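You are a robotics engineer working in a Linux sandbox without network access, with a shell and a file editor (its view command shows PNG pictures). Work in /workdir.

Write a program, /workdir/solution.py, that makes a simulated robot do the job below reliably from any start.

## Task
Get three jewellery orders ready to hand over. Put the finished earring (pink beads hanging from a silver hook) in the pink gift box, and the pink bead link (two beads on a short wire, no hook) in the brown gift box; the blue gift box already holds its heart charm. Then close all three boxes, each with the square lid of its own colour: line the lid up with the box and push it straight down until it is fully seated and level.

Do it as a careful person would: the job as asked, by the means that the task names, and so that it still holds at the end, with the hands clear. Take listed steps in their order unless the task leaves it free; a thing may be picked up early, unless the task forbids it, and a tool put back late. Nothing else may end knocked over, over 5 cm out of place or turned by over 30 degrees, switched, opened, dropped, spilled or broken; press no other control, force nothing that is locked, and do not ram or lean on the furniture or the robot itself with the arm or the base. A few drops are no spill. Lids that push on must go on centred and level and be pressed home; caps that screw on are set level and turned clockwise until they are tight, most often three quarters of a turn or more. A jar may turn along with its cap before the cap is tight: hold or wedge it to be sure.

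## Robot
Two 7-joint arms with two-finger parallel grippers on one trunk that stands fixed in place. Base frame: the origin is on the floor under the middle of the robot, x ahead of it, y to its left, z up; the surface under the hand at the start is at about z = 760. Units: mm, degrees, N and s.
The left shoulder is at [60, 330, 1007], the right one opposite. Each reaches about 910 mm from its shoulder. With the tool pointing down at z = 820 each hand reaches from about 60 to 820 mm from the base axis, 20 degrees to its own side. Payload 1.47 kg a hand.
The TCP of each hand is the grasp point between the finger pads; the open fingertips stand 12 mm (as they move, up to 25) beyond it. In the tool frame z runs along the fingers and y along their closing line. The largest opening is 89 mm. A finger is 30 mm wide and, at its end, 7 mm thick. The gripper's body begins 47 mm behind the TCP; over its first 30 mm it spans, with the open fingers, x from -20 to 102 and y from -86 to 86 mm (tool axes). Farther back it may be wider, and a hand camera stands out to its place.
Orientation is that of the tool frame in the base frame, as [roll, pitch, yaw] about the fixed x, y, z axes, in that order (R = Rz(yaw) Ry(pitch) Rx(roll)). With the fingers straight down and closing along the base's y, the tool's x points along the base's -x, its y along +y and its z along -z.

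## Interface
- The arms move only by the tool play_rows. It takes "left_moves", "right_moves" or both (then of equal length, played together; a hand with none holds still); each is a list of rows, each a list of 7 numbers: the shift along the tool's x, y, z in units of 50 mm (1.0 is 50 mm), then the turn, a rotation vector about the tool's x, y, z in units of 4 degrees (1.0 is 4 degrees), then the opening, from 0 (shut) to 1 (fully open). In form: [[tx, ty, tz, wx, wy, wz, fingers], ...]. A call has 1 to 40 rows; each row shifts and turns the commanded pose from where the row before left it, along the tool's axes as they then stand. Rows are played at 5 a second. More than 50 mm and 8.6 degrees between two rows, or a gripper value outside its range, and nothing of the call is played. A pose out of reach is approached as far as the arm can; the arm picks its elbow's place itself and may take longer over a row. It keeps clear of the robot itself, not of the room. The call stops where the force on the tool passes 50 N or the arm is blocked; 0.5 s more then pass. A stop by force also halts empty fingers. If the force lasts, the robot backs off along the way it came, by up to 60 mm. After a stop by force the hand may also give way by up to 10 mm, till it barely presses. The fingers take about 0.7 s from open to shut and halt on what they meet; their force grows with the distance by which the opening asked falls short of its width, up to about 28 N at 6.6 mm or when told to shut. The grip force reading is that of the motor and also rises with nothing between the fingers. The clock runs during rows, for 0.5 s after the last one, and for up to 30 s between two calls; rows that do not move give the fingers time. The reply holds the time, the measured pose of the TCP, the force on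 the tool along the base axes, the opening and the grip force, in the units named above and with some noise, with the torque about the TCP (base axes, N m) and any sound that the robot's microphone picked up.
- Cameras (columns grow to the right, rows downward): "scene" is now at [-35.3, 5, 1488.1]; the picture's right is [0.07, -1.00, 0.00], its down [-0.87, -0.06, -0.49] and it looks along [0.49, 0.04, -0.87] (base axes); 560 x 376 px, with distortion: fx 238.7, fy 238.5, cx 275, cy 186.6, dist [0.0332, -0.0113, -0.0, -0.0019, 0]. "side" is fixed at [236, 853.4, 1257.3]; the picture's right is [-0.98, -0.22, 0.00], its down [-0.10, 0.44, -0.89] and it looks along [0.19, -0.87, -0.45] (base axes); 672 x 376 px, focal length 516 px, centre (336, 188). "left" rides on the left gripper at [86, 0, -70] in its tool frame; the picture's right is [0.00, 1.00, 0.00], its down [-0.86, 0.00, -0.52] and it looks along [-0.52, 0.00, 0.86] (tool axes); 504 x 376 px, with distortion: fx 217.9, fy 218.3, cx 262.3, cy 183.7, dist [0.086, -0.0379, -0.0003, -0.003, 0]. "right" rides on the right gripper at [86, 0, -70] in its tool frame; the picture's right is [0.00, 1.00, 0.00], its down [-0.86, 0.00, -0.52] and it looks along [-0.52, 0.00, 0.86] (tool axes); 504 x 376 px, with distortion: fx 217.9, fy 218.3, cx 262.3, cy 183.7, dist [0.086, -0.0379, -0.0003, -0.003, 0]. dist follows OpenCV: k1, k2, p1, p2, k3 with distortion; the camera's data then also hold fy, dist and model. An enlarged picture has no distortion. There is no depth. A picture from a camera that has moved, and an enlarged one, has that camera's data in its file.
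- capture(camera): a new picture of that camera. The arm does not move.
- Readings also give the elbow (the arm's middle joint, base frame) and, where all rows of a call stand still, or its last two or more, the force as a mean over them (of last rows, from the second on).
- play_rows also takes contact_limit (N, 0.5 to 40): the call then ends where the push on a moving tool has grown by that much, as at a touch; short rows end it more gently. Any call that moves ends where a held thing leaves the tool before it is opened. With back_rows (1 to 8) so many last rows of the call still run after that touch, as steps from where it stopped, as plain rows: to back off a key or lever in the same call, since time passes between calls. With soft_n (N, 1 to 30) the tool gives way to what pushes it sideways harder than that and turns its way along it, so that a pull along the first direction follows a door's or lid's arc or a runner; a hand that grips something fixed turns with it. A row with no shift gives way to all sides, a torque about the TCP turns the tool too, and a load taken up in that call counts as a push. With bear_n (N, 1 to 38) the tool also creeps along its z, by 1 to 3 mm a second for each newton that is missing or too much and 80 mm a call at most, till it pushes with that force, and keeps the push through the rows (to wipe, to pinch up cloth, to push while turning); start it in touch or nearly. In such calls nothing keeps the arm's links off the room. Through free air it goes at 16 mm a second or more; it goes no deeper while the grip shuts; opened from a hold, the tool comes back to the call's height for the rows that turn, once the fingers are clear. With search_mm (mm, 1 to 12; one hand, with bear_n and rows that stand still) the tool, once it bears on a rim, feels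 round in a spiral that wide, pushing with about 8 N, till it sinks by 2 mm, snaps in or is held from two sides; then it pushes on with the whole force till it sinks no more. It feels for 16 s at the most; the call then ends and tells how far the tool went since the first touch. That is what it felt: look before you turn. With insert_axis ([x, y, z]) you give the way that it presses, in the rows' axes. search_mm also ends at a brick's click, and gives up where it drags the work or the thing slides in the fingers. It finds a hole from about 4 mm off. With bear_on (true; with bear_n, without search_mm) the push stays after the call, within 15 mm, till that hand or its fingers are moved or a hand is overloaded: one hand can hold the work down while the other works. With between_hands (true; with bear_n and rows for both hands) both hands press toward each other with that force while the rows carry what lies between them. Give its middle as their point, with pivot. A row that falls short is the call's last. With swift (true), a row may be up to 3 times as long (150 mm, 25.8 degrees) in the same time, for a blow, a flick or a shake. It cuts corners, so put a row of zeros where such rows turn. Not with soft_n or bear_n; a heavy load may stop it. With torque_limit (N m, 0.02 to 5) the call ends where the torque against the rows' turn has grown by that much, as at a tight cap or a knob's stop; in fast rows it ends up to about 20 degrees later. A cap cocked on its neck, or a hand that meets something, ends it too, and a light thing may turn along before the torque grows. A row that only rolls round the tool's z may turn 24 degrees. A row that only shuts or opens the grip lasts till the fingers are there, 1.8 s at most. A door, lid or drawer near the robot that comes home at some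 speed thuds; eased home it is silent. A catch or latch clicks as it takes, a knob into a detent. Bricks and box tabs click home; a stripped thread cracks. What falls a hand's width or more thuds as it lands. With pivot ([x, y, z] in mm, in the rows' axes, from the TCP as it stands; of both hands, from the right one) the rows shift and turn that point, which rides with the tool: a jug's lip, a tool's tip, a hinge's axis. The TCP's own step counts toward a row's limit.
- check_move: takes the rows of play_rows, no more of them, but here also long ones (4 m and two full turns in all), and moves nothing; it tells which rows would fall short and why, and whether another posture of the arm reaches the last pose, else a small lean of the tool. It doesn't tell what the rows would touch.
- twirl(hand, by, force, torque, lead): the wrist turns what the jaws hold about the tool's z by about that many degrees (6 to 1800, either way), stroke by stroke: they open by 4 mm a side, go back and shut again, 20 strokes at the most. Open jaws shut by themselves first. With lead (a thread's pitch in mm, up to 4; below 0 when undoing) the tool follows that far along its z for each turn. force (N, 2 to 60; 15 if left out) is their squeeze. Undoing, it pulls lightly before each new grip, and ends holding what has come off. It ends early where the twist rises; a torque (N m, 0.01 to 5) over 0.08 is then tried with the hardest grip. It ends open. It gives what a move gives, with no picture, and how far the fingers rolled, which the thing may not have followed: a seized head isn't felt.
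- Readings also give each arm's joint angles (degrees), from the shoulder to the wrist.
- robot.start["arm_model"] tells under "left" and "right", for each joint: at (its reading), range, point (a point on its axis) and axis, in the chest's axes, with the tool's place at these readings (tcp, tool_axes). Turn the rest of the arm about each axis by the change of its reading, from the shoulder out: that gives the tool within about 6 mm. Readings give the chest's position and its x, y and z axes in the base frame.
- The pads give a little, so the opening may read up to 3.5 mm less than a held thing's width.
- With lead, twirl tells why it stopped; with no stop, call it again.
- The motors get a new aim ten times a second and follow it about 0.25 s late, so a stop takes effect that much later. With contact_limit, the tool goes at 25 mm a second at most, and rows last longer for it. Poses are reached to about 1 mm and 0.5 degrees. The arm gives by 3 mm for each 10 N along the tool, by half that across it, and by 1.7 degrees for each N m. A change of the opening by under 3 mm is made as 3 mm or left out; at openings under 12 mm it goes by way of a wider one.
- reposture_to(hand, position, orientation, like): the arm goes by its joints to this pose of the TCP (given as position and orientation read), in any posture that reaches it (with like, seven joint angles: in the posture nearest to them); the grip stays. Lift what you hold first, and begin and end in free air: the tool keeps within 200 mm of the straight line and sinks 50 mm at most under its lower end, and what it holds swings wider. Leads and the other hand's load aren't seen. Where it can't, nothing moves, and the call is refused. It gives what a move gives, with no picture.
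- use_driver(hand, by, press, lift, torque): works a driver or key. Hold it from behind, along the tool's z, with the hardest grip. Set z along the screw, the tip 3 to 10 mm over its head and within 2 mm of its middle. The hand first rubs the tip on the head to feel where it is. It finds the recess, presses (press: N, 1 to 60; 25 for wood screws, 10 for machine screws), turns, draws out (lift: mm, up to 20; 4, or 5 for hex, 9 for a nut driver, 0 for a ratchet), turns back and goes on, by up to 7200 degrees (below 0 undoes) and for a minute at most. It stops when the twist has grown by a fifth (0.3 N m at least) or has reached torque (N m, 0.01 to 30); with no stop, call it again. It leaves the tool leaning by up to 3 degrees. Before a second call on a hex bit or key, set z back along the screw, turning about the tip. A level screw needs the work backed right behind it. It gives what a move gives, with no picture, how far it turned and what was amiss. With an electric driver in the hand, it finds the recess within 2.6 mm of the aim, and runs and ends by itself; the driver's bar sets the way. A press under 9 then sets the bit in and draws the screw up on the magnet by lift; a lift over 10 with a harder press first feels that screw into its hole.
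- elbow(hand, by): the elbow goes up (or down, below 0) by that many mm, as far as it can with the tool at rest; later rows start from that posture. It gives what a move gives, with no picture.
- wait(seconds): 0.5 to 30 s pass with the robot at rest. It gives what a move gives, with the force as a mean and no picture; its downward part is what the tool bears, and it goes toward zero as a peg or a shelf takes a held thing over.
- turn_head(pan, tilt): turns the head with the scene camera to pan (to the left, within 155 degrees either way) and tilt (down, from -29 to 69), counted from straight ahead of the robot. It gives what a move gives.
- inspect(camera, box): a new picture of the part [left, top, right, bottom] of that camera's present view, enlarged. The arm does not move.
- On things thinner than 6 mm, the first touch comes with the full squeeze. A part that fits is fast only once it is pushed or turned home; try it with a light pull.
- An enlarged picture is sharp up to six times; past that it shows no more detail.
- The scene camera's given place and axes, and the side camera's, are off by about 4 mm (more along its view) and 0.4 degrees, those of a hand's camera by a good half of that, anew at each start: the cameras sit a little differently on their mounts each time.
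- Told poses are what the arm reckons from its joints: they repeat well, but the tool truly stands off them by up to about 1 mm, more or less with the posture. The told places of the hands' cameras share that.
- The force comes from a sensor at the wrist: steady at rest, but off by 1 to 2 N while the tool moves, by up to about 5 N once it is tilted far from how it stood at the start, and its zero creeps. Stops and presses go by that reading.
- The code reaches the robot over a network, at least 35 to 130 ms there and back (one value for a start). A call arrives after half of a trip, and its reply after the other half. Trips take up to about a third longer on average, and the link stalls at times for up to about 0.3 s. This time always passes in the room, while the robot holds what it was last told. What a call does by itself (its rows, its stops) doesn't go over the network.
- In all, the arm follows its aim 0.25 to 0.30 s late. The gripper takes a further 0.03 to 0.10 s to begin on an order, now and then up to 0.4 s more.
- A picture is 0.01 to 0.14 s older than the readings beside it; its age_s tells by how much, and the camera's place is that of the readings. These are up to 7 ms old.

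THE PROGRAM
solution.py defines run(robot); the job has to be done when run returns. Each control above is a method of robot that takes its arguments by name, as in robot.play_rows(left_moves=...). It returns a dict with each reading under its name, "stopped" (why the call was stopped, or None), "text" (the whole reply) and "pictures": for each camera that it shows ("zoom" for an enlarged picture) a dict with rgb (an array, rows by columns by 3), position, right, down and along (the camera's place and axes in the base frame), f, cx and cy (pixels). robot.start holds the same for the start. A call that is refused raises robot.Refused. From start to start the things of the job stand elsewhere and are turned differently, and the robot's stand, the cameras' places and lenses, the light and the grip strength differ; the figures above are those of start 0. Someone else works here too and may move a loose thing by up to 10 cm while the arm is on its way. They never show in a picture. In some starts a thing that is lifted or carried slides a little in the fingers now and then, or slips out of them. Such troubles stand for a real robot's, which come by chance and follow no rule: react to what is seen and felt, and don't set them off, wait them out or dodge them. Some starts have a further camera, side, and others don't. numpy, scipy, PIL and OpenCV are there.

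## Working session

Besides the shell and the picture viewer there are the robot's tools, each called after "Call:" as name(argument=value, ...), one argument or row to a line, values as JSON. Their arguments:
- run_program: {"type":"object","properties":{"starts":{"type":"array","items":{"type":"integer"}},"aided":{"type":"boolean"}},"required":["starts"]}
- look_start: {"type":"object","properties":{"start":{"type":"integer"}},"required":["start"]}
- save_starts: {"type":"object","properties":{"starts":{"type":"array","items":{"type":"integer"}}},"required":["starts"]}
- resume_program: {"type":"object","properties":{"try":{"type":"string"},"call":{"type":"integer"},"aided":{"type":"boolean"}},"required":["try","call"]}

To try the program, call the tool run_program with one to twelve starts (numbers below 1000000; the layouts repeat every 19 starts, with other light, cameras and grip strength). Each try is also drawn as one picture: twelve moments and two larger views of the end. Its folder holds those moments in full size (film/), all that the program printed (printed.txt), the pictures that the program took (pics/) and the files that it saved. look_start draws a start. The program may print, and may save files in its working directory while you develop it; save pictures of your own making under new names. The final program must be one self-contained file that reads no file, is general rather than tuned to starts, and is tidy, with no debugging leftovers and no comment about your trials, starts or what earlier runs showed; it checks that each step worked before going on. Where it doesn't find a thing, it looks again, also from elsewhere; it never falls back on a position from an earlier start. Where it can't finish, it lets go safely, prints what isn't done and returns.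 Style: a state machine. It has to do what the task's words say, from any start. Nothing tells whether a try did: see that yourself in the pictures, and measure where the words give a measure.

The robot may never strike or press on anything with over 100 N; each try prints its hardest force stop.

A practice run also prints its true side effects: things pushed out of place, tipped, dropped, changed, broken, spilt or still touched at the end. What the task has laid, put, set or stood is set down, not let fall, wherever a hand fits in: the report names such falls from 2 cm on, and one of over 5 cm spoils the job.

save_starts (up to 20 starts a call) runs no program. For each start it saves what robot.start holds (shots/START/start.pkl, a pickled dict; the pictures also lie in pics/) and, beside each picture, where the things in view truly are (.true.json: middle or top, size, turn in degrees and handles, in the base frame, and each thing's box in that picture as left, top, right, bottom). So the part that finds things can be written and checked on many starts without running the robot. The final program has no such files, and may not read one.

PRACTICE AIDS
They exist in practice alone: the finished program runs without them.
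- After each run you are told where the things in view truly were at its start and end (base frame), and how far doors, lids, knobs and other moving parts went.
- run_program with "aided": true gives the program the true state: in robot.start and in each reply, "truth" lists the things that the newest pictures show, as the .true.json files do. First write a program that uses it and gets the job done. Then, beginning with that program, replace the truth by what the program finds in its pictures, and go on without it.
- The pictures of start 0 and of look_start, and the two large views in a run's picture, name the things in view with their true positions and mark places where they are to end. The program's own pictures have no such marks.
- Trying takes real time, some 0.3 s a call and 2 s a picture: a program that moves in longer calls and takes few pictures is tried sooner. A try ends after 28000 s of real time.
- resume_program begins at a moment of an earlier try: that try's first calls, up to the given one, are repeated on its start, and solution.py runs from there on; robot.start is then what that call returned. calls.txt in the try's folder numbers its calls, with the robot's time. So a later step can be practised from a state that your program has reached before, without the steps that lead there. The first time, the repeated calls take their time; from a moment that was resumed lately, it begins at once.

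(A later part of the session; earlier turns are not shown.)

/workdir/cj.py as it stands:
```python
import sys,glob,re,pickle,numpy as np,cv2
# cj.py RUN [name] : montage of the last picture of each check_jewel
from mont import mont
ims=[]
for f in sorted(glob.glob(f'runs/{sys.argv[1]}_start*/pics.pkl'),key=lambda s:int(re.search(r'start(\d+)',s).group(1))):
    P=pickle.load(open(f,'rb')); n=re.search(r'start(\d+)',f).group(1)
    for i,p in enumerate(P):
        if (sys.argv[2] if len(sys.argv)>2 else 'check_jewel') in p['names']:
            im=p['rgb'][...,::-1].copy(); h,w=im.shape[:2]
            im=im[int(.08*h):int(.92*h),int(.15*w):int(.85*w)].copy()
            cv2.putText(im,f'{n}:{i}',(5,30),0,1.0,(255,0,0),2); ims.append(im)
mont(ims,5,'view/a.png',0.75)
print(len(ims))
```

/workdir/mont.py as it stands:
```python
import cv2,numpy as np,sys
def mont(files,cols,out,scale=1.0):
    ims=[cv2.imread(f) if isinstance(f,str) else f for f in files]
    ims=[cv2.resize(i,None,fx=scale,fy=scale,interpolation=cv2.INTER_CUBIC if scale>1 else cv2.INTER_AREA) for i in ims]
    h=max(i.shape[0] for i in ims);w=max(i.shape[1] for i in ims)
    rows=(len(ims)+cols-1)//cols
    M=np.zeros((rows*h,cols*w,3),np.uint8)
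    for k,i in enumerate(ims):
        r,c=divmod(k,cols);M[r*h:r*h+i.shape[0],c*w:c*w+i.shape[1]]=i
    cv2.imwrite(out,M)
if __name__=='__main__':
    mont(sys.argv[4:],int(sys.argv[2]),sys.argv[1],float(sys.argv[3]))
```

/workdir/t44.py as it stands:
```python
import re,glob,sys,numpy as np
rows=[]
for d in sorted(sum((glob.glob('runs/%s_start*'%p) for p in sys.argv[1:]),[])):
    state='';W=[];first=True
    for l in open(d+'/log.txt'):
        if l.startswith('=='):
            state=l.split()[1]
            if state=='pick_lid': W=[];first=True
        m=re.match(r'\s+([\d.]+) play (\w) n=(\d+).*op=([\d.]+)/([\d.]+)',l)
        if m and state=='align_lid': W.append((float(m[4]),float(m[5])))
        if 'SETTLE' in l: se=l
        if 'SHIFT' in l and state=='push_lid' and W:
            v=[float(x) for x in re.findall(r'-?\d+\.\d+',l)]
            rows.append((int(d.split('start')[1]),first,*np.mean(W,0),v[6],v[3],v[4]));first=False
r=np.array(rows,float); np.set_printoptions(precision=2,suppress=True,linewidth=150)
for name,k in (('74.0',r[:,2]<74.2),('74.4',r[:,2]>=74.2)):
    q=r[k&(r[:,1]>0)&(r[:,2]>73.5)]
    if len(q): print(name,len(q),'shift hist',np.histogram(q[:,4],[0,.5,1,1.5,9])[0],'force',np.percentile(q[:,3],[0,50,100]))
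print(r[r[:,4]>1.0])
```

Call:
run_program(
  starts=[136,137,138,139,140,141,142,143,144,145,146,147],
)

```text
start 136: the program ran to its end; ended at 264 s after 195 calls; force stops 0; side effects: none; picture: runs/041_start136/film.png
truly, at the start (base frame, mm): gift box middle [449.0, -136.0, 773.0], turned 149.0 degrees; gift box middle [475.0, 103.0, 773.0], turned -79.0 degrees; gift box lid middle [583.0, -110.0, 766.0], turned 144.0 degrees; gift box lid middle [448.0, -347.0, 766.0], turned -82.0 degrees; gift box lid middle [601.0, 492.0, 766.0], turned -147.0 degrees; gift box middle [580.0, 160.0, 773.0], turned -90.0 degrees; heart charm middle [589.0, 160.0, 762.0], turned -90.0 degrees; bead drop middle [531.0, -256.0, 763.0], turned to -60.6 degrees (shut -125.0, open 125.0); round-nose pliers handle middle [682.0, -5.0, 766.0], turned to -0.0 degrees (shut 0.0, open 15.0); round-nose pliers middle [707.0, -2.0, 766.0], turned -90.0 degrees
truly, at the end (base frame, mm): gift box middle [451.0, -136.0, 773.0], turned 149.0 degrees; gift box middle [475.0, 103.0, 773.0], turned -79.0 degrees; gift box lid middle [475.0, 103.0, 781.0], turned -169.0 degrees; gift box lid middle [451.0, -136.0, 781.0], turned 59.0 degrees; gift box lid middle [581.0, 160.0, 781.0], turned -180.0 degrees; gift box middle [581.0, 160.0, 773.0], turned -90.0 degrees
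truly, parts that move: bead drop turns from -125 (shut) to 125 (open) degrees: -60.6 at the start, -107.7 to 59.1 on the way, -44 at the end; round-nose pliers handle turns from 0 (shut) to 15 (open) degrees: -0 at the start, -0 to -0 on the way, -0 at the end; top drawer unit drawer slides from 0 (shut) to 455 (open) mm: 0 at the start, 0 to 0 on the way, 0 at the end; cleaner time key slides from 0 (shut) to 2 (open) mm: -0 at the start, -0 to -0 on the way, -0 at the end; flat-nose pliers handle turns from 0 (shut) to 24 (open) degrees: -0 at the start, -0 to -0 on the way, -0 at the end; kitchen scale tare button slides from 0 (shut) to 2 (open) mm: -0 at the start, -0 to -0 on the way, -0 at the end
earring: the fingers did not close on the beads
brown: the lid caught on the rim
Both pieces are packed and all three boxes are closed.

start 137: the program ran to its end; ended at 215 s after 158 calls; force stops 0; side effects: none; picture: runs/041_start137/film.png
truly, at the start (base frame, mm): bead link middle [523.0, 31.0, 763.0], turned -62.0 degrees; gift box middle [469.0, -85.0, 773.0], turned 144.0 degrees; gift box middle [564.0, -234.0, 773.0], turned -78.0 degrees; gift box lid middle [565.0, -336.0, 766.0], turned -6.0 degrees; gift box lid middle [572.0, -111.0, 766.0], turned -82.0 degrees; gift box lid middle [601.0, 485.0, 766.0], turned 33.0 degrees; gift box middle [530.0, 110.0, 773.0], turned -90.0 degrees; bead drop middle [438.0, -340.0, 763.0], turned to -60.6 degrees (shut -125.0, open 125.0); heart charm middle [539.0, 110.0, 762.0], turned -90.0 degrees; sponge middle [680.0, -480.0, 776.0]; sorting dish middle [700.0, -200.0, 772.0], turned -90.0 degrees; brass bangle middle [720.0, -370.0, 762.0], turned -90.0 degrees; round-nose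 pliers handle middle [632.0, -55.0, 766.0], turned to -0.0 degrees (shut 0.0, open 15.0); steel bangle middle [750.0, -285.0, 762.0], turned -90.0 degrees; round-nose pliers middle [657.0, -52.0, 766.0], turned -90.0 degrees
truly, at the end (base frame, mm): gift box middle [469.0, -85.0, 773.0], turned 144.0 degrees; gift box middle [564.0, -235.0, 773.0], turned -78.0 degrees; gift box lid middle [565.0, -235.0, 781.0], turned 12.0 degrees; gift box lid middle [469.0, -85.0, 781.0], turned 54.0 degrees; gift box lid middle [529.0, 109.0, 781.0], turned -180.0 degrees; gift box middle [530.0, 110.0, 773.0], turned -90.0 degrees; kitchen scale tare button middle [624.0, 615.0, 779.0], slid to -0.0 (shut 0.0, open 2.0)
truly, parts that move: bead drop turns from -125 (shut) to 125 (open) degrees: -60.6 at the start, -60.6 to -16.1 on the way, -32 at the end; round-nose pliers handle turns from 0 (shut) to 15 (open) degrees: -0 at the start, -0 to -0 on the way, -0 at the end; kitchen scale tare button slides from 0 (shut) to 2 (open) mm: -0 at the start, -0 to -0 on the way, -0 at the end; flat-nose pliers handle turns from 0 (shut) to 24 (open) degrees: -0 at the start, -0 to -0 on the way, -0 at the end; cleaner time key slides from 0 (shut) to 2 (open) mm: -0 at the start, -0 to -0 on the way, -0 at the end
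Both pieces are packed and all three boxes are closed.

start 138: the program ran to its end; ended at 257 s after 174 calls; force stops 0; side effects: none; picture: runs/041_start138/film.png
truly, at the start (base frame, mm): bead link middle [527.0, 206.0, 763.0], turned 67.0 degrees; gift box middle [342.0, 95.0, 773.0], turned -124.0 degrees; gift box middle [458.0, -1.0, 773.0], turned 100.0 degrees; gift box lid middle [485.0, -352.0, 766.0], turned 143.0 degrees; gift box lid middle [337.0, -167.0, 766.0], turned 28.0 degrees; gift box lid middle [377.0, 266.0, 766.0], turned -5.0 degrees; gift box middle [480.0, 110.0, 773.0], turned -90.0 degrees; heart charm middle [489.0, 110.0, 762.0], turned -90.0 degrees; round-nose pliers handle middle [582.0, -55.0, 766.0], turned to -0.0 degrees (shut 0.0, open 15.0); sorting dish middle [630.0, 380.0, 772.0], turned -90.0 degrees; sorting dish middle [650.0, -200.0, 772.0], turned -90.0 degrees; round-nose pliers middle [607.0, -52.0, 766.0], turned -90.0 degrees; steel bangle middle [700.0, -285.0, 762.0], turned -90.0 degrees; brass bangle middle [670.0, -370.0, 762.0], turned -90.0 degrees
truly, at the end (base frame, mm): bead link middle [343.0, 95.0, 764.0], turned -34.0 degrees; gift box middle [343.0, 96.0, 773.0], turned -125.0 degrees; gift box middle [457.0, -2.0, 773.0], turned 100.0 degrees; gift box lid middle [457.0, -2.0, 781.0], turned -170.0 degrees; gift box lid middle [343.0, 96.0, 781.0], turned 145.0 degrees; gift box lid middle [481.0, 110.0, 781.0], turned -90.0 degrees; gift box middle [481.0, 110.0, 773.0], turned -90.0 degrees; kitchen scale tare button middle [574.0, 615.0, 779.0], slid to -0.0 (shut 0.0, open 2.0); sponge middle [630.0, -480.0, 776.0]
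truly, parts that move: round-nose pliers handle turns from 0 (shut) to 15 (open) degrees: -0 at the start, -0 to -0 on the way, -0 at the end; kitchen scale tare button slides from 0 (shut) to 2 (open) mm: -0 at the start, -0 to -0 on the way, -0 at the end; cleaner lid turns from 0 (shut) to 100 (open) degrees: -0 at the start, -0 to -0 on the way, -0 at the end; bead drop turns from -125 (shut) to 125 (open) degrees: -60.6 at the start, -60.6 to -10.9 on the way, -30.5 at the end; flat-nose pliers handle turns from 0 (shut) to 24 (open) degrees: -0 at the start, -0 to -0 on the way, -0 at the end; pin end turns from 0 (shut) to 85 (open) degrees: -0 at the start, -0 to -0 on the way, -0 at the end; pin end turns from 0 (shut) to 85 (open) degrees: -0 at the start, -0 to -0 on the way, -0 at the end; pin end turns from 0 (shut) to 85 (open) degrees: -0 at the start, -0 to -0 on the way, -0 at the end
pink: the lid caught on the rim
Both pieces are packed and all three boxes are closed.

start 139: the program ran to its end; ended at 237 s after 176 calls; force stops 0; side effects: none; picture: runs/041_start139/film.png
truly, at the start (base frame, mm): gift box middle [374.0, 157.0, 773.0], turned 135.0 degrees; gift box middle [676.0, 6.0, 773.0], turned -82.0 degrees; gift box lid middle [512.0, -77.0, 766.0], turned -122.0 degrees; gift box lid middle [341.0, -187.0, 766.0], turned 71.0 degrees; gift box lid middle [510.0, 314.0, 766.0], turned -26.0 degrees; gift box middle [480.0, 110.0, 773.0], turned -90.0 degrees; heart charm middle [489.0, 110.0, 762.0], turned -90.0 degrees; round-nose pliers handle middle [582.0, -55.0, 766.0], turned to -0.0 degrees (shut 0.0, open 15.0); round-nose pliers middle [607.0, -52.0, 766.0], turned -90.0 degrees; sorting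 dish middle [630.0, 380.0, 772.0], turned -90.0 degrees; sorting dish middle [650.0, -200.0, 772.0], turned -90.0 degrees
truly, at the end (base frame, mm): gift box middle [375.0, 157.0, 773.0], turned 134.0 degrees; gift box middle [676.0, 7.0, 773.0], turned -82.0 degrees; gift box lid middle [676.0, 6.0, 781.0], turned 97.0 degrees; gift box lid middle [374.0, 158.0, 781.0], turned 44.0 degrees; gift box lid middle [480.0, 109.0, 781.0], turned -90.0 degrees; gift box middle [480.0, 110.0, 773.0], turned -90.0 degrees; kitchen scale tare button middle [574.0, 615.0, 779.0], slid to -0.0 (shut 0.0, open 2.0); sponge middle [630.0, -480.0, 776.0]
truly, parts that move: round-nose pliers handle turns from 0 (shut) to 15 (open) degrees: -0 at the start, -0 to -0 on the way, -0 at the end; kitchen scale tare button slides from 0 (shut) to 2 (open) mm: -0 at the start, -0 to -0 on the way, -0 at the end; bead drop turns from -125 (shut) to 125 (open) degrees: -60.6 at the start, -66 to 16 on the way, -30.5 at the end; top drawer unit drawer slides from 0 (shut) to 455 (open) mm: 0 at the start, 0 to 0 on the way, 0 at the end; flat-nose pliers handle turns from 0 (shut) to 24 (open) degrees: -0 at the start, -0 to -0 on the way, -0 at the end; hook eye turns from 0 (shut) to 70 (open) degrees: -0 at the start, -0 to -0 on the way, -0 at the end; hook eye turns from 0 (shut) to 70 (open) degrees: -0 at the start, -0 to -0 on the way, -0 at the end; hook eye turns from 0 (shut) to 70 (open) degrees: -0 at the start, -0 to -0 on the way, -0 at the end
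blue: the lid caught on the rim
Both pieces are packed and all three boxes are closed.

start 140: the program ran to its end; ended at 220 s after 170 calls; force stops 0; side effects: none; picture: runs/041_start140/film.png
truly, at the start (base frame, mm): bead link middle [591.0, -3.0, 763.0], turned 20.0 degrees; gift box middle [433.0, -281.0, 773.0], turned 170.0 degrees; gift box middle [578.0, -257.0, 773.0], turned -131.0 degrees; gift box lid middle [504.0, -387.0, 766.0], turned 135.0 degrees; gift box lid middle [540.0, -138.0, 766.0], turned -66.0 degrees; gift box lid middle [560.0, 251.0, 766.0], turned 34.0 degrees; gift box middle [530.0, 110.0, 773.0], turned -90.0 degrees; heart charm middle [539.0, 110.0, 762.0], turned -90.0 degrees; round-nose pliers handle middle [632.0, -55.0, 766.0], turned to -0.0 degrees (shut 0.0, open 15.0); round-nose pliers middle [657.0, -52.0, 766.0], turned -90.0 degrees; ear hook middle [693.0, 205.0, 761.0], turned -35.0 degrees; sorting dish middle [700.0, -200.0, 772.0], turned -90.0 degrees; sponge middle [680.0, -480.0, 776.0]; brass bangle middle [720.0, -370.0, 762.0], turned -90.0 degrees; bead drop middle [744.0, -356.0, 766.0], turned to -43.9 degrees (shut -125.0, open 125.0); steel bangle middle [750.0, -285.0, 762.0], turned -90.0 degrees
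truly, at the end (base frame, mm): bead link middle [435.0, -282.0, 765.0], turned -9.0 degrees; gift box middle [435.0, -281.0, 773.0], turned 171.0 degrees; gift box middle [578.0, -256.0, 773.0], turned -130.0 degrees; gift box lid middle [578.0, -256.0, 781.0], turned 140.0 degrees; gift box lid middle [436.0, -281.0, 781.0], turned -9.0 degrees; gift box lid middle [530.0, 111.0, 781.0], turned 0.0 degrees; gift box middle [530.0, 110.0, 773.0], turned -90.0 degrees
truly, parts that move: round-nose pliers handle turns from 0 (shut) to 15 (open) degrees: -0 at the start, -0 to -0 on the way, -0 at the end; bead drop turns from -125 (shut) to 125 (open) degrees: -43.9 at the start, -74.5 to -43.8 on the way, -49 at the end; kitchen scale tare button slides from 0 (shut) to 2 (open) mm: -0 at the start, -0 to -0 on the way, -0 at the end; cleaner time key slides from 0 (shut) to 2 (open) mm: -0 at the start, -0 to -0 on the way, -0 at the end; cleaner start key slides from 0 (shut) to 2 (open) mm: -0 at the start, -0 to -0 on the way, -0 at the end; flat-nose pliers handle turns from 0 (shut) to 24 (open) degrees: -0 at the start, -0 to -0 on the way, -0 at the end; top drawer unit drawer slides from 0 (shut) to 455 (open) mm: 0 at the start, 0 to 0 on the way, 0 at the end
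brown: the lid caught on the rim
Both pieces are packed and all three boxes are closed.

start 141: the program ran to its end; ended at 229 s after 168 calls; force stops 0; side effects: none; picture: runs/041_start141/film.png
truly, at the start (base frame, mm): bead link middle [709.0, 261.0, 763.0], turned -119.0 degrees; gift box middle [514.0, -100.0, 773.0], turned -87.0 degrees; gift box middle [611.0, -122.0, 773.0], turned -20.0 degrees; gift box lid middle [575.0, -401.0, 766.0], turned 58.0 degrees; gift box lid middle [542.0, -269.0, 766.0], turned -177.0 degrees; gift box lid middle [505.0, 181.0, 766.0], turned 118.0 degrees; gift box middle [580.0, 60.0, 773.0], turned -90.0 degrees; heart charm middle [589.0, 60.0, 762.0], turned -90.0 degrees; bead drop middle [621.0, -516.0, 763.0], turned to -60.6 degrees (shut -125.0, open 125.0); round-nose pliers handle middle [682.0, -105.0, 766.0], turned to -0.0 degrees (shut 0.0, open 15.0); sponge middle [730.0, -530.0, 776.0]; round-nose pliers middle [707.0, -102.0, 766.0], turned -90.0 degrees; brass bangle middle [770.0, -420.0, 762.0], turned -90.0 degrees; sorting dish middle [750.0, -250.0, 772.0], turned -90.0 degrees; steel bangle middle [800.0, -335.0, 762.0], turned -90.0 degrees; water jug middle [780.0, -675.0, 832.0], turned -70.0 degrees
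truly, at the end (base frame, mm): bead link middle [513.0, -100.0, 765.0], turned 92.0 degrees; gift box middle [513.0, -101.0, 773.0], turned -87.0 degrees; gift box middle [612.0, -122.0, 773.0], turned -20.0 degrees; gift box lid middle [611.0, -122.0, 781.0], turned 70.0 degrees; gift box lid middle [513.0, -101.0, 781.0], turned -87.0 degrees; gift box lid middle [581.0, 59.0, 781.0], turned 90.0 degrees; gift box middle [580.0, 60.0, 773.0], turned -90.0 degrees
truly, parts that move: bead drop turns from -125 (shut) to 125 (open) degrees: -60.6 at the start, -69.2 to -12.6 on the way, -33.8 at the end; round-nose pliers handle turns from 0 (shut) to 15 (open) degrees: -0 at the start, -0 to -0 on the way, -0 at the end; cleaner time key slides from 0 (shut) to 2 (open) mm: -0 at the start, -0 to -0 on the way, -0 at the end; cleaner start key slides from 0 (shut) to 2 (open) mm: -0 at the start, -0 to -0 on the way, -0 at the end; top drawer unit drawer slides from 0 (shut) to 455 (open) mm: 0 at the start, 0 to 0 on the way, 0 at the end; flat-nose pliers handle turns from 0 (shut) to 24 (open) degrees: -0 at the start, -0 to -0 on the way, -0 at the end; kitchen scale tare button slides from 0 (shut) to 2 (open) mm: -0 at the start, -0 to -0 on the way, -0 at the end; pin end turns from 0 (shut) to 85 (open) degrees: -0 at the start, -0 to -0 on the way, -0 at the end
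Both pieces are packed and all three boxes are closed.

start 142: the program ran to its end; ended at 229 s after 175 calls; force stops 0; side effects: none; picture: runs/041_start142/film.png
truly, at the start (base frame, mm): gift box middle [483.0, -109.0, 773.0], turned 165.0 degrees; gift box middle [475.0, 80.0, 773.0], turned -61.0 degrees; gift box lid middle [634.0, -26.0, 766.0], turned -11.0 degrees; gift box lid middle [472.0, -212.0, 766.0], turned -105.0 degrees; gift box lid middle [613.0, 420.0, 766.0], turned 3.0 degrees; gift box middle [580.0, 110.0, 773.0], turned -90.0 degrees; round-nose pliers handle middle [682.0, -55.0, 766.0], turned to -0.0 degrees (shut 0.0, open 15.0); heart charm middle [589.0, 110.0, 762.0], turned -90.0 degrees; round-nose pliers middle [707.0, -52.0, 766.0], turned -90.0 degrees; sorting dish middle [750.0, -200.0, 772.0], turned -90.0 degrees
truly, at the end (base frame, mm): gift box middle [484.0, -108.0, 773.0], turned 165.0 degrees; gift box middle [475.0, 81.0, 773.0], turned -62.0 degrees; gift box lid middle [475.0, 81.0, 781.0], turned -62.0 degrees; gift box lid middle [485.0, -107.0, 781.0], turned -15.0 degrees; gift box lid middle [581.0, 109.0, 781.0], turned -90.0 degrees; gift box middle [580.0, 110.0, 773.0], turned -90.0 degrees
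truly, parts that move: round-nose pliers handle turns from 0 (shut) to 15 (open) degrees: -0 at the start, -0 to -0 on the way, -0 at the end; cleaner time key slides from 0 (shut) to 2 (open) mm: -0 at the start, -0 to -0 on the way, -0 at the end; cleaner start key slides from 0 (shut) to 2 (open) mm: -0 at the start, -0 to -0 on the way, -0 at the end; top drawer unit drawer slides from 0 (shut) to 455 (open) mm: 0 at the start, 0 to 0 on the way, 0 at the end; bead drop turns from -125 (shut) to 125 (open) degrees: -60.6 at the start, -60.6 to -13.7 on the way, -40.8 at the end; flat-nose pliers handle turns from 0 (shut) to 24 (open) degrees: -0 at the start, -0 to -0 on the way, -0 at the end; kitchen scale tare button slides from 0 (shut) to 2 (open) mm: -0 at the start, -0 to -0 on the way, -0 at the end
Both pieces are packed and all three boxes are closed.

start 143: the program ran to its end; ended at 330 s after 245 calls; force stops 0; side effects: none; picture: runs/041_start143/film.png
truly, at the start (base frame, mm): gift box middle [484.0, -112.0, 773.0], turned -79.0 degrees; gift box middle [376.0, 160.0, 773.0], turned -160.0 degrees; gift box lid middle [521.0, -258.0, 766.0], turned 85.0 degrees; gift box lid middle [446.0, 44.0, 766.0], turned -121.0 degrees; gift box lid middle [362.0, 341.0, 766.0], turned 118.0 degrees; gift box middle [480.0, 160.0, 773.0], turned -90.0 degrees; heart charm middle [489.0, 160.0, 762.0], turned -90.0 degrees; round-nose pliers handle middle [582.0, -5.0, 766.0], turned to -0.0 degrees (shut 0.0, open 15.0); sorting dish middle [630.0, 430.0, 772.0], turned -90.0 degrees; sorting dish middle [650.0, -150.0, 772.0], turned -90.0 degrees; round-nose pliers middle [607.0, -2.0, 766.0], turned -90.0 degrees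; steel bangle middle [700.0, -235.0, 762.0], turned -90.0 degrees; brass bangle middle [670.0, -320.0, 762.0], turned -90.0 degrees; flat-nose pliers handle middle [784.0, 75.0, 764.0], turned to -0.0 degrees (shut 0.0, open 24.0); sponge middle [630.0, -430.0, 776.0]; sorting dish middle [710.0, 520.0, 772.0], turned -90.0 degrees
truly, at the end (base frame, mm): gift box middle [485.0, -113.0, 773.0], turned -78.0 degrees; gift box middle [375.0, 160.0, 773.0], turned -160.0 degrees; gift box lid middle [375.0, 160.0, 781.0], turned 110.0 degrees; gift box lid middle [485.0, -113.0, 781.0], turned -168.0 degrees; gift box lid middle [481.0, 159.0, 781.0], turned 90.0 degrees; gift box middle [481.0, 159.0, 773.0], turned -90.0 degrees; sponge middle [630.0, -430.0, 776.0]; sorting dish middle [630.0, 430.0, 772.0], turned -90.0 degrees; water jug middle [680.0, -575.0, 832.0], turned -70.0 degrees
truly, parts that move: round-nose pliers handle turns from 0 (shut) to 15 (open) degrees: -0 at the start, -0 to -0 on the way, -0 at the end; flat-nose pliers handle turns from 0 (shut) to 24 (open) degrees: -0 at the start, -0 to -0 on the way, -0 at the end; kitchen scale tare button slides from 0 (shut) to 2 (open) mm: -0 at the start, -0 to -0 on the way, -0 at the end; bead drop turns from -125 (shut) to 125 (open) degrees: -60.6 at the start, -70.7 to -13.6 on the way, -45.6 at the end; cleaner lid turns from 0 (shut) to 100 (open) degrees: -0 at the start, -0 to -0 on the way, -0 at the end; hook eye turns from 0 (shut) to 70 (open) degrees: -0 at the start, -0 to -0 on the way, -0 at the end; hook eye turns from 0 (shut) to 70 (open) degrees: -0 at the start, -0 to -0 on the way, -0 at the end; hook eye turns from 0 (shut) to 70 (open) degrees: -0 at the start,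 -0 to -0 on the way, -0 at the end
link: the fingers did not get down to the beads
link: the fingers did not get down to the beads
link: the fingers did not get down to the beads
pink: the lid slid in the fingers
pink: the lid slid in the fingers
blue: the lid is not seated
Both pieces are packed and all three boxes are closed.

start 144: the program ran to its end; ended at 226 s after 164 calls; force stops 0; side effects: none; picture: runs/041_start144/film.png
truly, at the start (base frame, mm): gift box middle [356.0, -111.0, 773.0], turned 22.0 degrees; gift box middle [473.0, -60.0, 773.0], turned -84.0 degrees; gift box lid middle [480.0, -372.0, 766.0], turned -113.0 degrees; gift box lid middle [347.0, -237.0, 766.0], turned 131.0 degrees; gift box lid middle [575.0, 484.0, 766.0], turned -17.0 degrees; gift box middle [480.0, 110.0, 773.0], turned -90.0 degrees; heart charm middle [489.0, 110.0, 762.0], turned -90.0 degrees; sorting dish middle [630.0, 380.0, 772.0], turned -90.0 degrees; bead drop middle [569.0, -165.0, 763.0], turned to -60.6 degrees (shut -125.0, open 125.0); round-nose pliers handle middle [582.0, -55.0, 766.0], turned to -0.0 degrees (shut 0.0, open 15.0); round-nose pliers middle [607.0, -52.0, 766.0], turned -90.0 degrees; sorting dish middle [650.0, -200.0, 772.0], turned -90.0 degrees; sorting dish middle [710.0, 470.0, 772.0], turned -90.0 degrees; flat-nose pliers handle middle [784.0, 25.0, 764.0], turned to -0.0 degrees (shut 0.0, open 24.0); steel bangle middle [700.0, -285.0, 762.0], turned -90.0 degrees; brass bangle middle [670.0, -370.0, 762.0], turned -90.0 degrees
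truly, at the end (base frame, mm): gift box middle [357.0, -108.0, 773.0], turned 22.0 degrees; gift box middle [473.0, -59.0, 773.0], turned -84.0 degrees; gift box lid middle [473.0, -59.0, 781.0], turned 6.0 degrees; gift box lid middle [357.0, -109.0, 781.0], turned -158.0 degrees; gift box lid middle [481.0, 110.0, 781.0], turned -180.0 degrees; gift box middle [481.0, 109.0, 773.0], turned -90.0 degrees; kitchen scale tare button middle [574.0, 615.0, 779.0], slid to -0.0 (shut 0.0, open 2.0); sponge middle [630.0, -480.0, 776.0]
truly, parts that move: bead drop turns from -125 (shut) to 125 (open) degrees: -60.6 at the start, -60.6 to -8.8 on the way, -38.3 at the end; round-nose pliers handle turns from 0 (shut) to 15 (open) degrees: -0 at the start, -0 to -0 on the way, -0 at the end; flat-nose pliers handle turns from 0 (shut) to 24 (open) degrees: -0 at the start, -0 to -0 on the way, -0 at the end; kitchen scale tare button slides from 0 (shut) to 2 (open) mm: -0 at the start, -0 to -0 on the way, -0 at the end; hook eye turns from 0 (shut) to 70 (open) degrees: -0 at the start, -0 to -0 on the way, -0 at the end; hook eye turns from 0 (shut) to 70 (open) degrees: -0 at the start, -0 to -0 on the way, -0 at the end; hook eye turns from 0 (shut) to 70 (open) degrees: -0 at the start, -0 to -0 on the way, -0 at the end; hook eye turns from 0 (shut) to 70 (open) degrees: -0 at the start, -0 to -0 on the way, -0 at the end
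Both pieces are packed and all three boxes are closed.

start 145: the program ran to its end; ended at 221 s after 159 calls; force stops 0; side effects: none; picture: runs/041_start145/film.png
truly, at the start (base frame, mm): gift box middle [452.0, 15.0, 773.0], turned 161.0 degrees; gift box middle [623.0, 34.0, 773.0], turned 118.0 degrees; gift box lid middle [684.0, -315.0, 766.0], turned -121.0 degrees; gift box lid middle [487.0, -287.0, 766.0], turned -166.0 degrees; gift box lid middle [542.0, 495.0, 766.0], turned -19.0 degrees; gift box middle [580.0, 160.0, 773.0], turned -90.0 degrees; heart charm middle [589.0, 160.0, 762.0], turned -90.0 degrees; round-nose pliers handle middle [682.0, -5.0, 766.0], turned to -0.0 degrees (shut 0.0, open 15.0); round-nose pliers middle [707.0, -1.0, 766.0], turned -90.0 degrees
truly, at the end (base frame, mm): gift box middle [452.0, 15.0, 773.0], turned 161.0 degrees; gift box middle [627.0, 22.0, 773.0], turned 119.0 degrees; gift box lid middle [627.0, 22.0, 781.0], turned -151.0 degrees; gift box lid middle [453.0, 15.0, 781.0], turned -109.0 degrees; gift box lid middle [580.0, 160.0, 781.0], turned 0.0 degrees; gift box middle [580.0, 160.0, 773.0], turned -90.0 degrees
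truly, parts that move: round-nose pliers handle turns from 0 (shut) to 15 (open) degrees: -0 at the start, -0 to -0 on the way, -0 at the end; flat-nose pliers handle turns from 0 (shut) to 24 (open) degrees: -0 at the start, -0 to -0 on the way, -0 at the end; bead drop turns from -125 (shut) to 125 (open) degrees: -60.6 at the start, -60.6 to -14.5 on the way, -38.8 at the end; cleaner time key slides from 0 (shut) to 2 (open) mm: -0 at the start, -0 to -0 on the way, -0 at the end; cleaner start key slides from 0 (shut) to 2 (open) mm: -0 at the start, -0 to -0 on the way, -0 at the end; top drawer unit drawer slides from 0 (shut) to 455 (open) mm: 0 at the start, 0 to 0 on the way, 0 at the end; kitchen scale tare button slides from 0 (shut) to 2 (open) mm: -0 at the start, -0 to -0 on the way, -0 at the end
Both pieces are packed and all three boxes are closed.

start 146: the program ran to its end; ended at 208 s after 154 calls; force stops 0; side effects: none; picture: runs/041_start146/film.png
truly, at the start (base frame, mm): gift box middle [389.0, 26.0, 773.0], turned -91.0 degrees; gift box middle [493.0, -4.0, 773.0], turned 80.0 degrees; gift box lid middle [535.0, -248.0, 766.0], turned -6.0 degrees; gift box lid middle [384.0, -107.0, 766.0], turned 162.0 degrees; gift box lid middle [373.0, 312.0, 766.0], turned -153.0 degrees; gift box middle [480.0, 110.0, 773.0], turned -90.0 degrees; heart charm middle [489.0, 110.0, 762.0], turned -90.0 degrees; round-nose pliers handle middle [582.0, -55.0, 766.0], turned to -0.0 degrees (shut 0.0, open 15.0); round-nose pliers middle [607.0, -52.0, 766.0], turned -90.0 degrees; sorting dish middle [630.0, 380.0, 772.0], turned -90.0 degrees; sorting dish middle [650.0, -200.0, 772.0], turned -90.0 degrees
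truly, at the end (base frame, mm): gift box middle [390.0, 27.0, 773.0], turned -91.0 degrees; gift box middle [493.0, -3.0, 773.0], turned 80.0 degrees; gift box lid middle [493.0, -4.0, 781.0], turned 80.0 degrees; gift box lid middle [390.0, 26.0, 781.0], turned 179.0 degrees; gift box lid middle [481.0, 109.0, 781.0], turned 180.0 degrees; gift box middle [481.0, 109.0, 773.0], turned -90.0 degrees; sponge middle [630.0, -480.0, 776.0]
truly, parts that move: round-nose pliers handle turns from 0 (shut) to 15 (open) degrees: -0 at the start, -0 to -0 on the way, -0 at the end; kitchen scale tare button slides from 0 (shut) to 2 (open) mm: -0 at the start, -0 to -0 on the way, -0 at the end; flat-nose pliers handle turns from 0 (shut) to 24 (open) degrees: -0 at the start, -0 to -0 on the way, -0 at the end; cleaner time key slides from 0 (shut) to 2 (open) mm: -0 at the start, -0 to -0 on the way, -0 at the end; bead drop turns from -125 (shut) to 125 (open) degrees: -60.6 at the start, -64.7 to -1.6 on the way, -17.6 at the end
Both pieces are packed and all three boxes are closed.

start 147: the program ran to its end; ended at 242 s after 181 calls; force stops 0; side effects: none; picture: runs/041_start147/film.png
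truly, at the start (base frame, mm): gift box middle [418.0, -70.0, 773.0], turned 109.0 degrees; gift box middle [376.0, 97.0, 773.0], turned 22.0 degrees; gift box lid middle [552.0, -292.0, 766.0], turned 107.0 degrees; gift box lid middle [530.0, -147.0, 766.0], turned -163.0 degrees; gift box lid middle [434.0, 456.0, 766.0], turned -85.0 degrees; gift box middle [480.0, 110.0, 773.0], turned -90.0 degrees; bead drop middle [369.0, -336.0, 763.0], turned to -60.6 degrees (shut -125.0, open 125.0); round-nose pliers handle middle [582.0, -55.0, 766.0], turned to -0.0 degrees (shut 0.0, open 15.0); heart charm middle [489.0, 110.0, 762.0], turned -90.0 degrees; round-nose pliers middle [607.0, -52.0, 766.0], turned -90.0 degrees; sorting dish middle [650.0, -200.0, 772.0], turned -90.0 degrees; steel bangle middle [700.0, -285.0, 762.0], turned -90.0 degrees; brass bangle middle [670.0, -370.0, 762.0], turned -90.0 degrees
truly, at the end (base frame, mm): gift box middle [419.0, -70.0, 773.0], turned 109.0 degrees; gift box middle [377.0, 98.0, 773.0], turned 23.0 degrees; gift box lid middle [377.0, 98.0, 781.0], turned -157.0 degrees; gift box lid middle [419.0, -70.0, 781.0], turned -161.0 degrees; gift box lid middle [481.0, 110.0, 781.0], turned 180.0 degrees; gift box middle [480.0, 109.0, 773.0], turned -90.0 degrees; kitchen scale tare button middle [574.0, 615.0, 779.0], slid to -0.0 (shut 0.0, open 2.0); sponge middle [630.0, -480.0, 776.0]
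truly, parts that move: bead drop turns from -125 (shut) to 125 (open) degrees: -60.6 at the start, -67 to -15.3 on the way, -34.6 at the end; round-nose pliers handle turns from 0 (shut) to 15 (open) degrees: -0 at the start, -0 to -0 on the way, -0 at the end; kitchen scale tare button slides from 0 (shut) to 2 (open) mm: -0 at the start, -0 to -0 on the way, -0 at the end; flat-nose pliers handle turns from 0 (shut) to 24 (open) degrees: -0 at the start, -0 to -0 on the way, -0 at the end; hook eye turns from 0 (shut) to 70 (open) degrees: -0 at the start, -0 to -0 on the way, -0 at the end; pin end turns from 0 (shut) to 85 (open) degrees: -0 at the start, -0 to -0 on the way, -0 at the end; pin end turns from 0 (shut) to 85 (open) degrees: -0 at the start, -0 to -0 on the way, -0 at the end; pin end turns from 0 (shut) to 85 (open) degrees: -0 at the start, -0 to -0 on the way, -0 at the end
brown: the lid slid in the fingers
blue: the lid caught on the rim
Both pieces are packed and all three boxes are closed.
```

```bash
cd /workdir && python3 t44.py 041; python3 ev.py 041; python3 cj.py 041; grep -n -E "^==|!!|grasp|jewel " runs/041_start143/log.txt | cut -c1-170
```

```text
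74.0 35 shift hist [27  3  0  5] force [2.4  2.86 3.4 ]
[[136.     1.    73.8    2.52   2.48   0.63   2.84]
 [138.     1.    74.1    3.07   1.89  -0.31   2.3 ]
 [140.     1.    74.1    3.18   2.3   -0.67  -1.82]
 [143.     1.    74.1    2.79   1.81   1.32   0.42]
 [147.     1.    73.9    2.94   2.09  -1.32   0.57]]
041_start136 find_lid [pink] jump59; find_lid [pink] jump18; push_lid [brown] caught  SHIFT (0.44 -0.14 0.18 | 0.63 2.84 -0.04) 2.48 share 0.97 settle  0.11  0.1  -0.5 ; align_lid [brown] in_hand (0.62 0.01 -8.09 | 0.59 3.01 0.08)
041_start138 push_lid [pink] caught  SHIFT (0.44 -0.03 0.16 | -0.31 2.30 0.10) 1.89 share 0.99 settle  0.21  0.17 -0.17; pick_lid [brown] LEFT op=73.5/2.1
041_start139 push_lid [blue] LEFT op=74.1/3.4; push_lid [blue] caught force settle 0.04 0.21 0.5 
041_start140 push_lid [brown] caught  SHIFT (-0.07 -0.02 -0.65 | -0.67 -1.82 -0.65) 2.30 share 0.61 settle -0.43 -0.18 -0.03; align_lid [brown] in_hand (0.27 -0.10 -8.19 | 0.76 -3.67 0.18)
041_start142 find_lid [brown] none55
041_start143 find_lid [pink] none55; align_lid [pink] slid  SHIFT (0.18 -0.01 0.01 | -0.03 0.04 0.01) 0.18 share 0.68 settle 0.26 0.06 0.62; align_lid [pink] slid  SHIFT (0.28 -0.05 -0.02 | 0.13 0.06 0.02) 0.30 share 0.69 settle -0.04 -0.16  0.76
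041_start144 find_lid [blue] none55; find_lid [blue] jump57
041_start147 align_lid [brown] slid  SHIFT (0.03 0.04 -2.12 | 0.25 0.35 0.66) 2.51 share 0.19 settle 0.15 0.08 0.09; push_lid [blue] caught  SHIFT (0.12 0.14 0.85 | -1.32 0.57 0.03) 2.09 share 0.99 settle -0.1   0.24  0.03
25
1:== survey ['earring']
6:== choose ['earring']
7:== find_jewel ['earring']
13:   jewel (538.00 -359.00 763.00 | 0.00 0.00 115.42) 0.77 327
14:== pick_jewel ['earring']
18:    grasp [-4.  0.  0.] turn 0 opening 18.0
27:   jewel (538.00 -359.00 763.00 | 0.00 0.00 114.66) 0.81 324
28:== put_jewel ['earring']
41:== check_jewel ['earring']
45:== choose ['link']
46:== find_jewel ['link']
55:   jewel (731.50 123.00 763.00 | 0.00 0.00 -47.72) 0.77 0
56:== pick_jewel ['link']
60:    grasp [0. 0. 0.] turn 0 opening 18.0
65:!! setback the fingers did not get down to the beads
66:   jewel (730.50 123.50 763.00 | 0.00 0.00 -46.32) 0.79 0
67:== recover ['link']
69:== survey ['link']
75:== choose ['link']
76:== find_jewel ['link']
81:   jewel (731.50 123.00 763.00 | 0.00 0.00 -47.39) 0.77 0
82:== pick_jewel ['link']
86:    grasp [4. 0. 0.] turn 0 opening 18.0
91:!! setback the fingers did not get down to the beads
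92:   jewel (730.50 123.00 763.00 | 0.00 0.00 -47.23) 0.79 0
93:== recover ['link']
95:== survey ['link']
101:== choose ['link']
102:== find_jewel ['link']
106:   jewel (731.50 122.50 763.00 | 0.00 0.00 -47.06) 0.76 0
107:== pick_jewel ['link']
111:    grasp [-6.  0.  0.] turn 0 opening 18.0
116:!! setback the fingers did not get down to the beads
117:   jewel (730.50 123.00 763.00 | 0.00 0.00 -47.04) 0.79 0
118:== recover ['link']
120:== survey ['link']
126:== choose ['link']
127:== find_jewel ['link']
132:   jewel (731.50 123.00 763.00 | 0.00 0.00 -47.19) 0.75 0
133:== pick_jewel ['link']
137:    grasp [8. 0. 0.] turn 0 opening 18.0
144:   jewel (731.00 123.00 763.00 | 0.00 0.00 -46.92) 0.79 0
145:== put_jewel ['link']
158:== check_jewel ['link']
162:== choose ['pink']
163:== find_lid ['pink']
176:== pick_lid ['pink']
183:== align_lid ['pink']
198:!! setback the lid slid in the fingers
200:== align_lid ['pink']
216:!! setback the lid slid in the fingers
218:== align_lid ['pink']
234:== push_lid ['pink']
240:== press_lid ['pink']
246:== check_lid ['pink']
250:== choose ['brown']
251:== find_lid ['brown']
259:== pick_lid ['brown']
266:== align_lid ['brown']
283:== push_lid ['brown']
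290:== press_lid ['brown']
296:== check_lid ['brown']
300:== choose ['blue']
301:== find_lid ['blue']
312:== pick_lid ['blue']
319:== align_lid ['blue']
335:== push_lid ['blue']
342:== press_lid ['blue']
348:== check_lid ['blue']
353:!! setback the lid is not seated
354:== find_lid ['blue']
362:== press_lid ['blue']
368:== check_lid ['blue']
372:== choose []
373:== finish []
```

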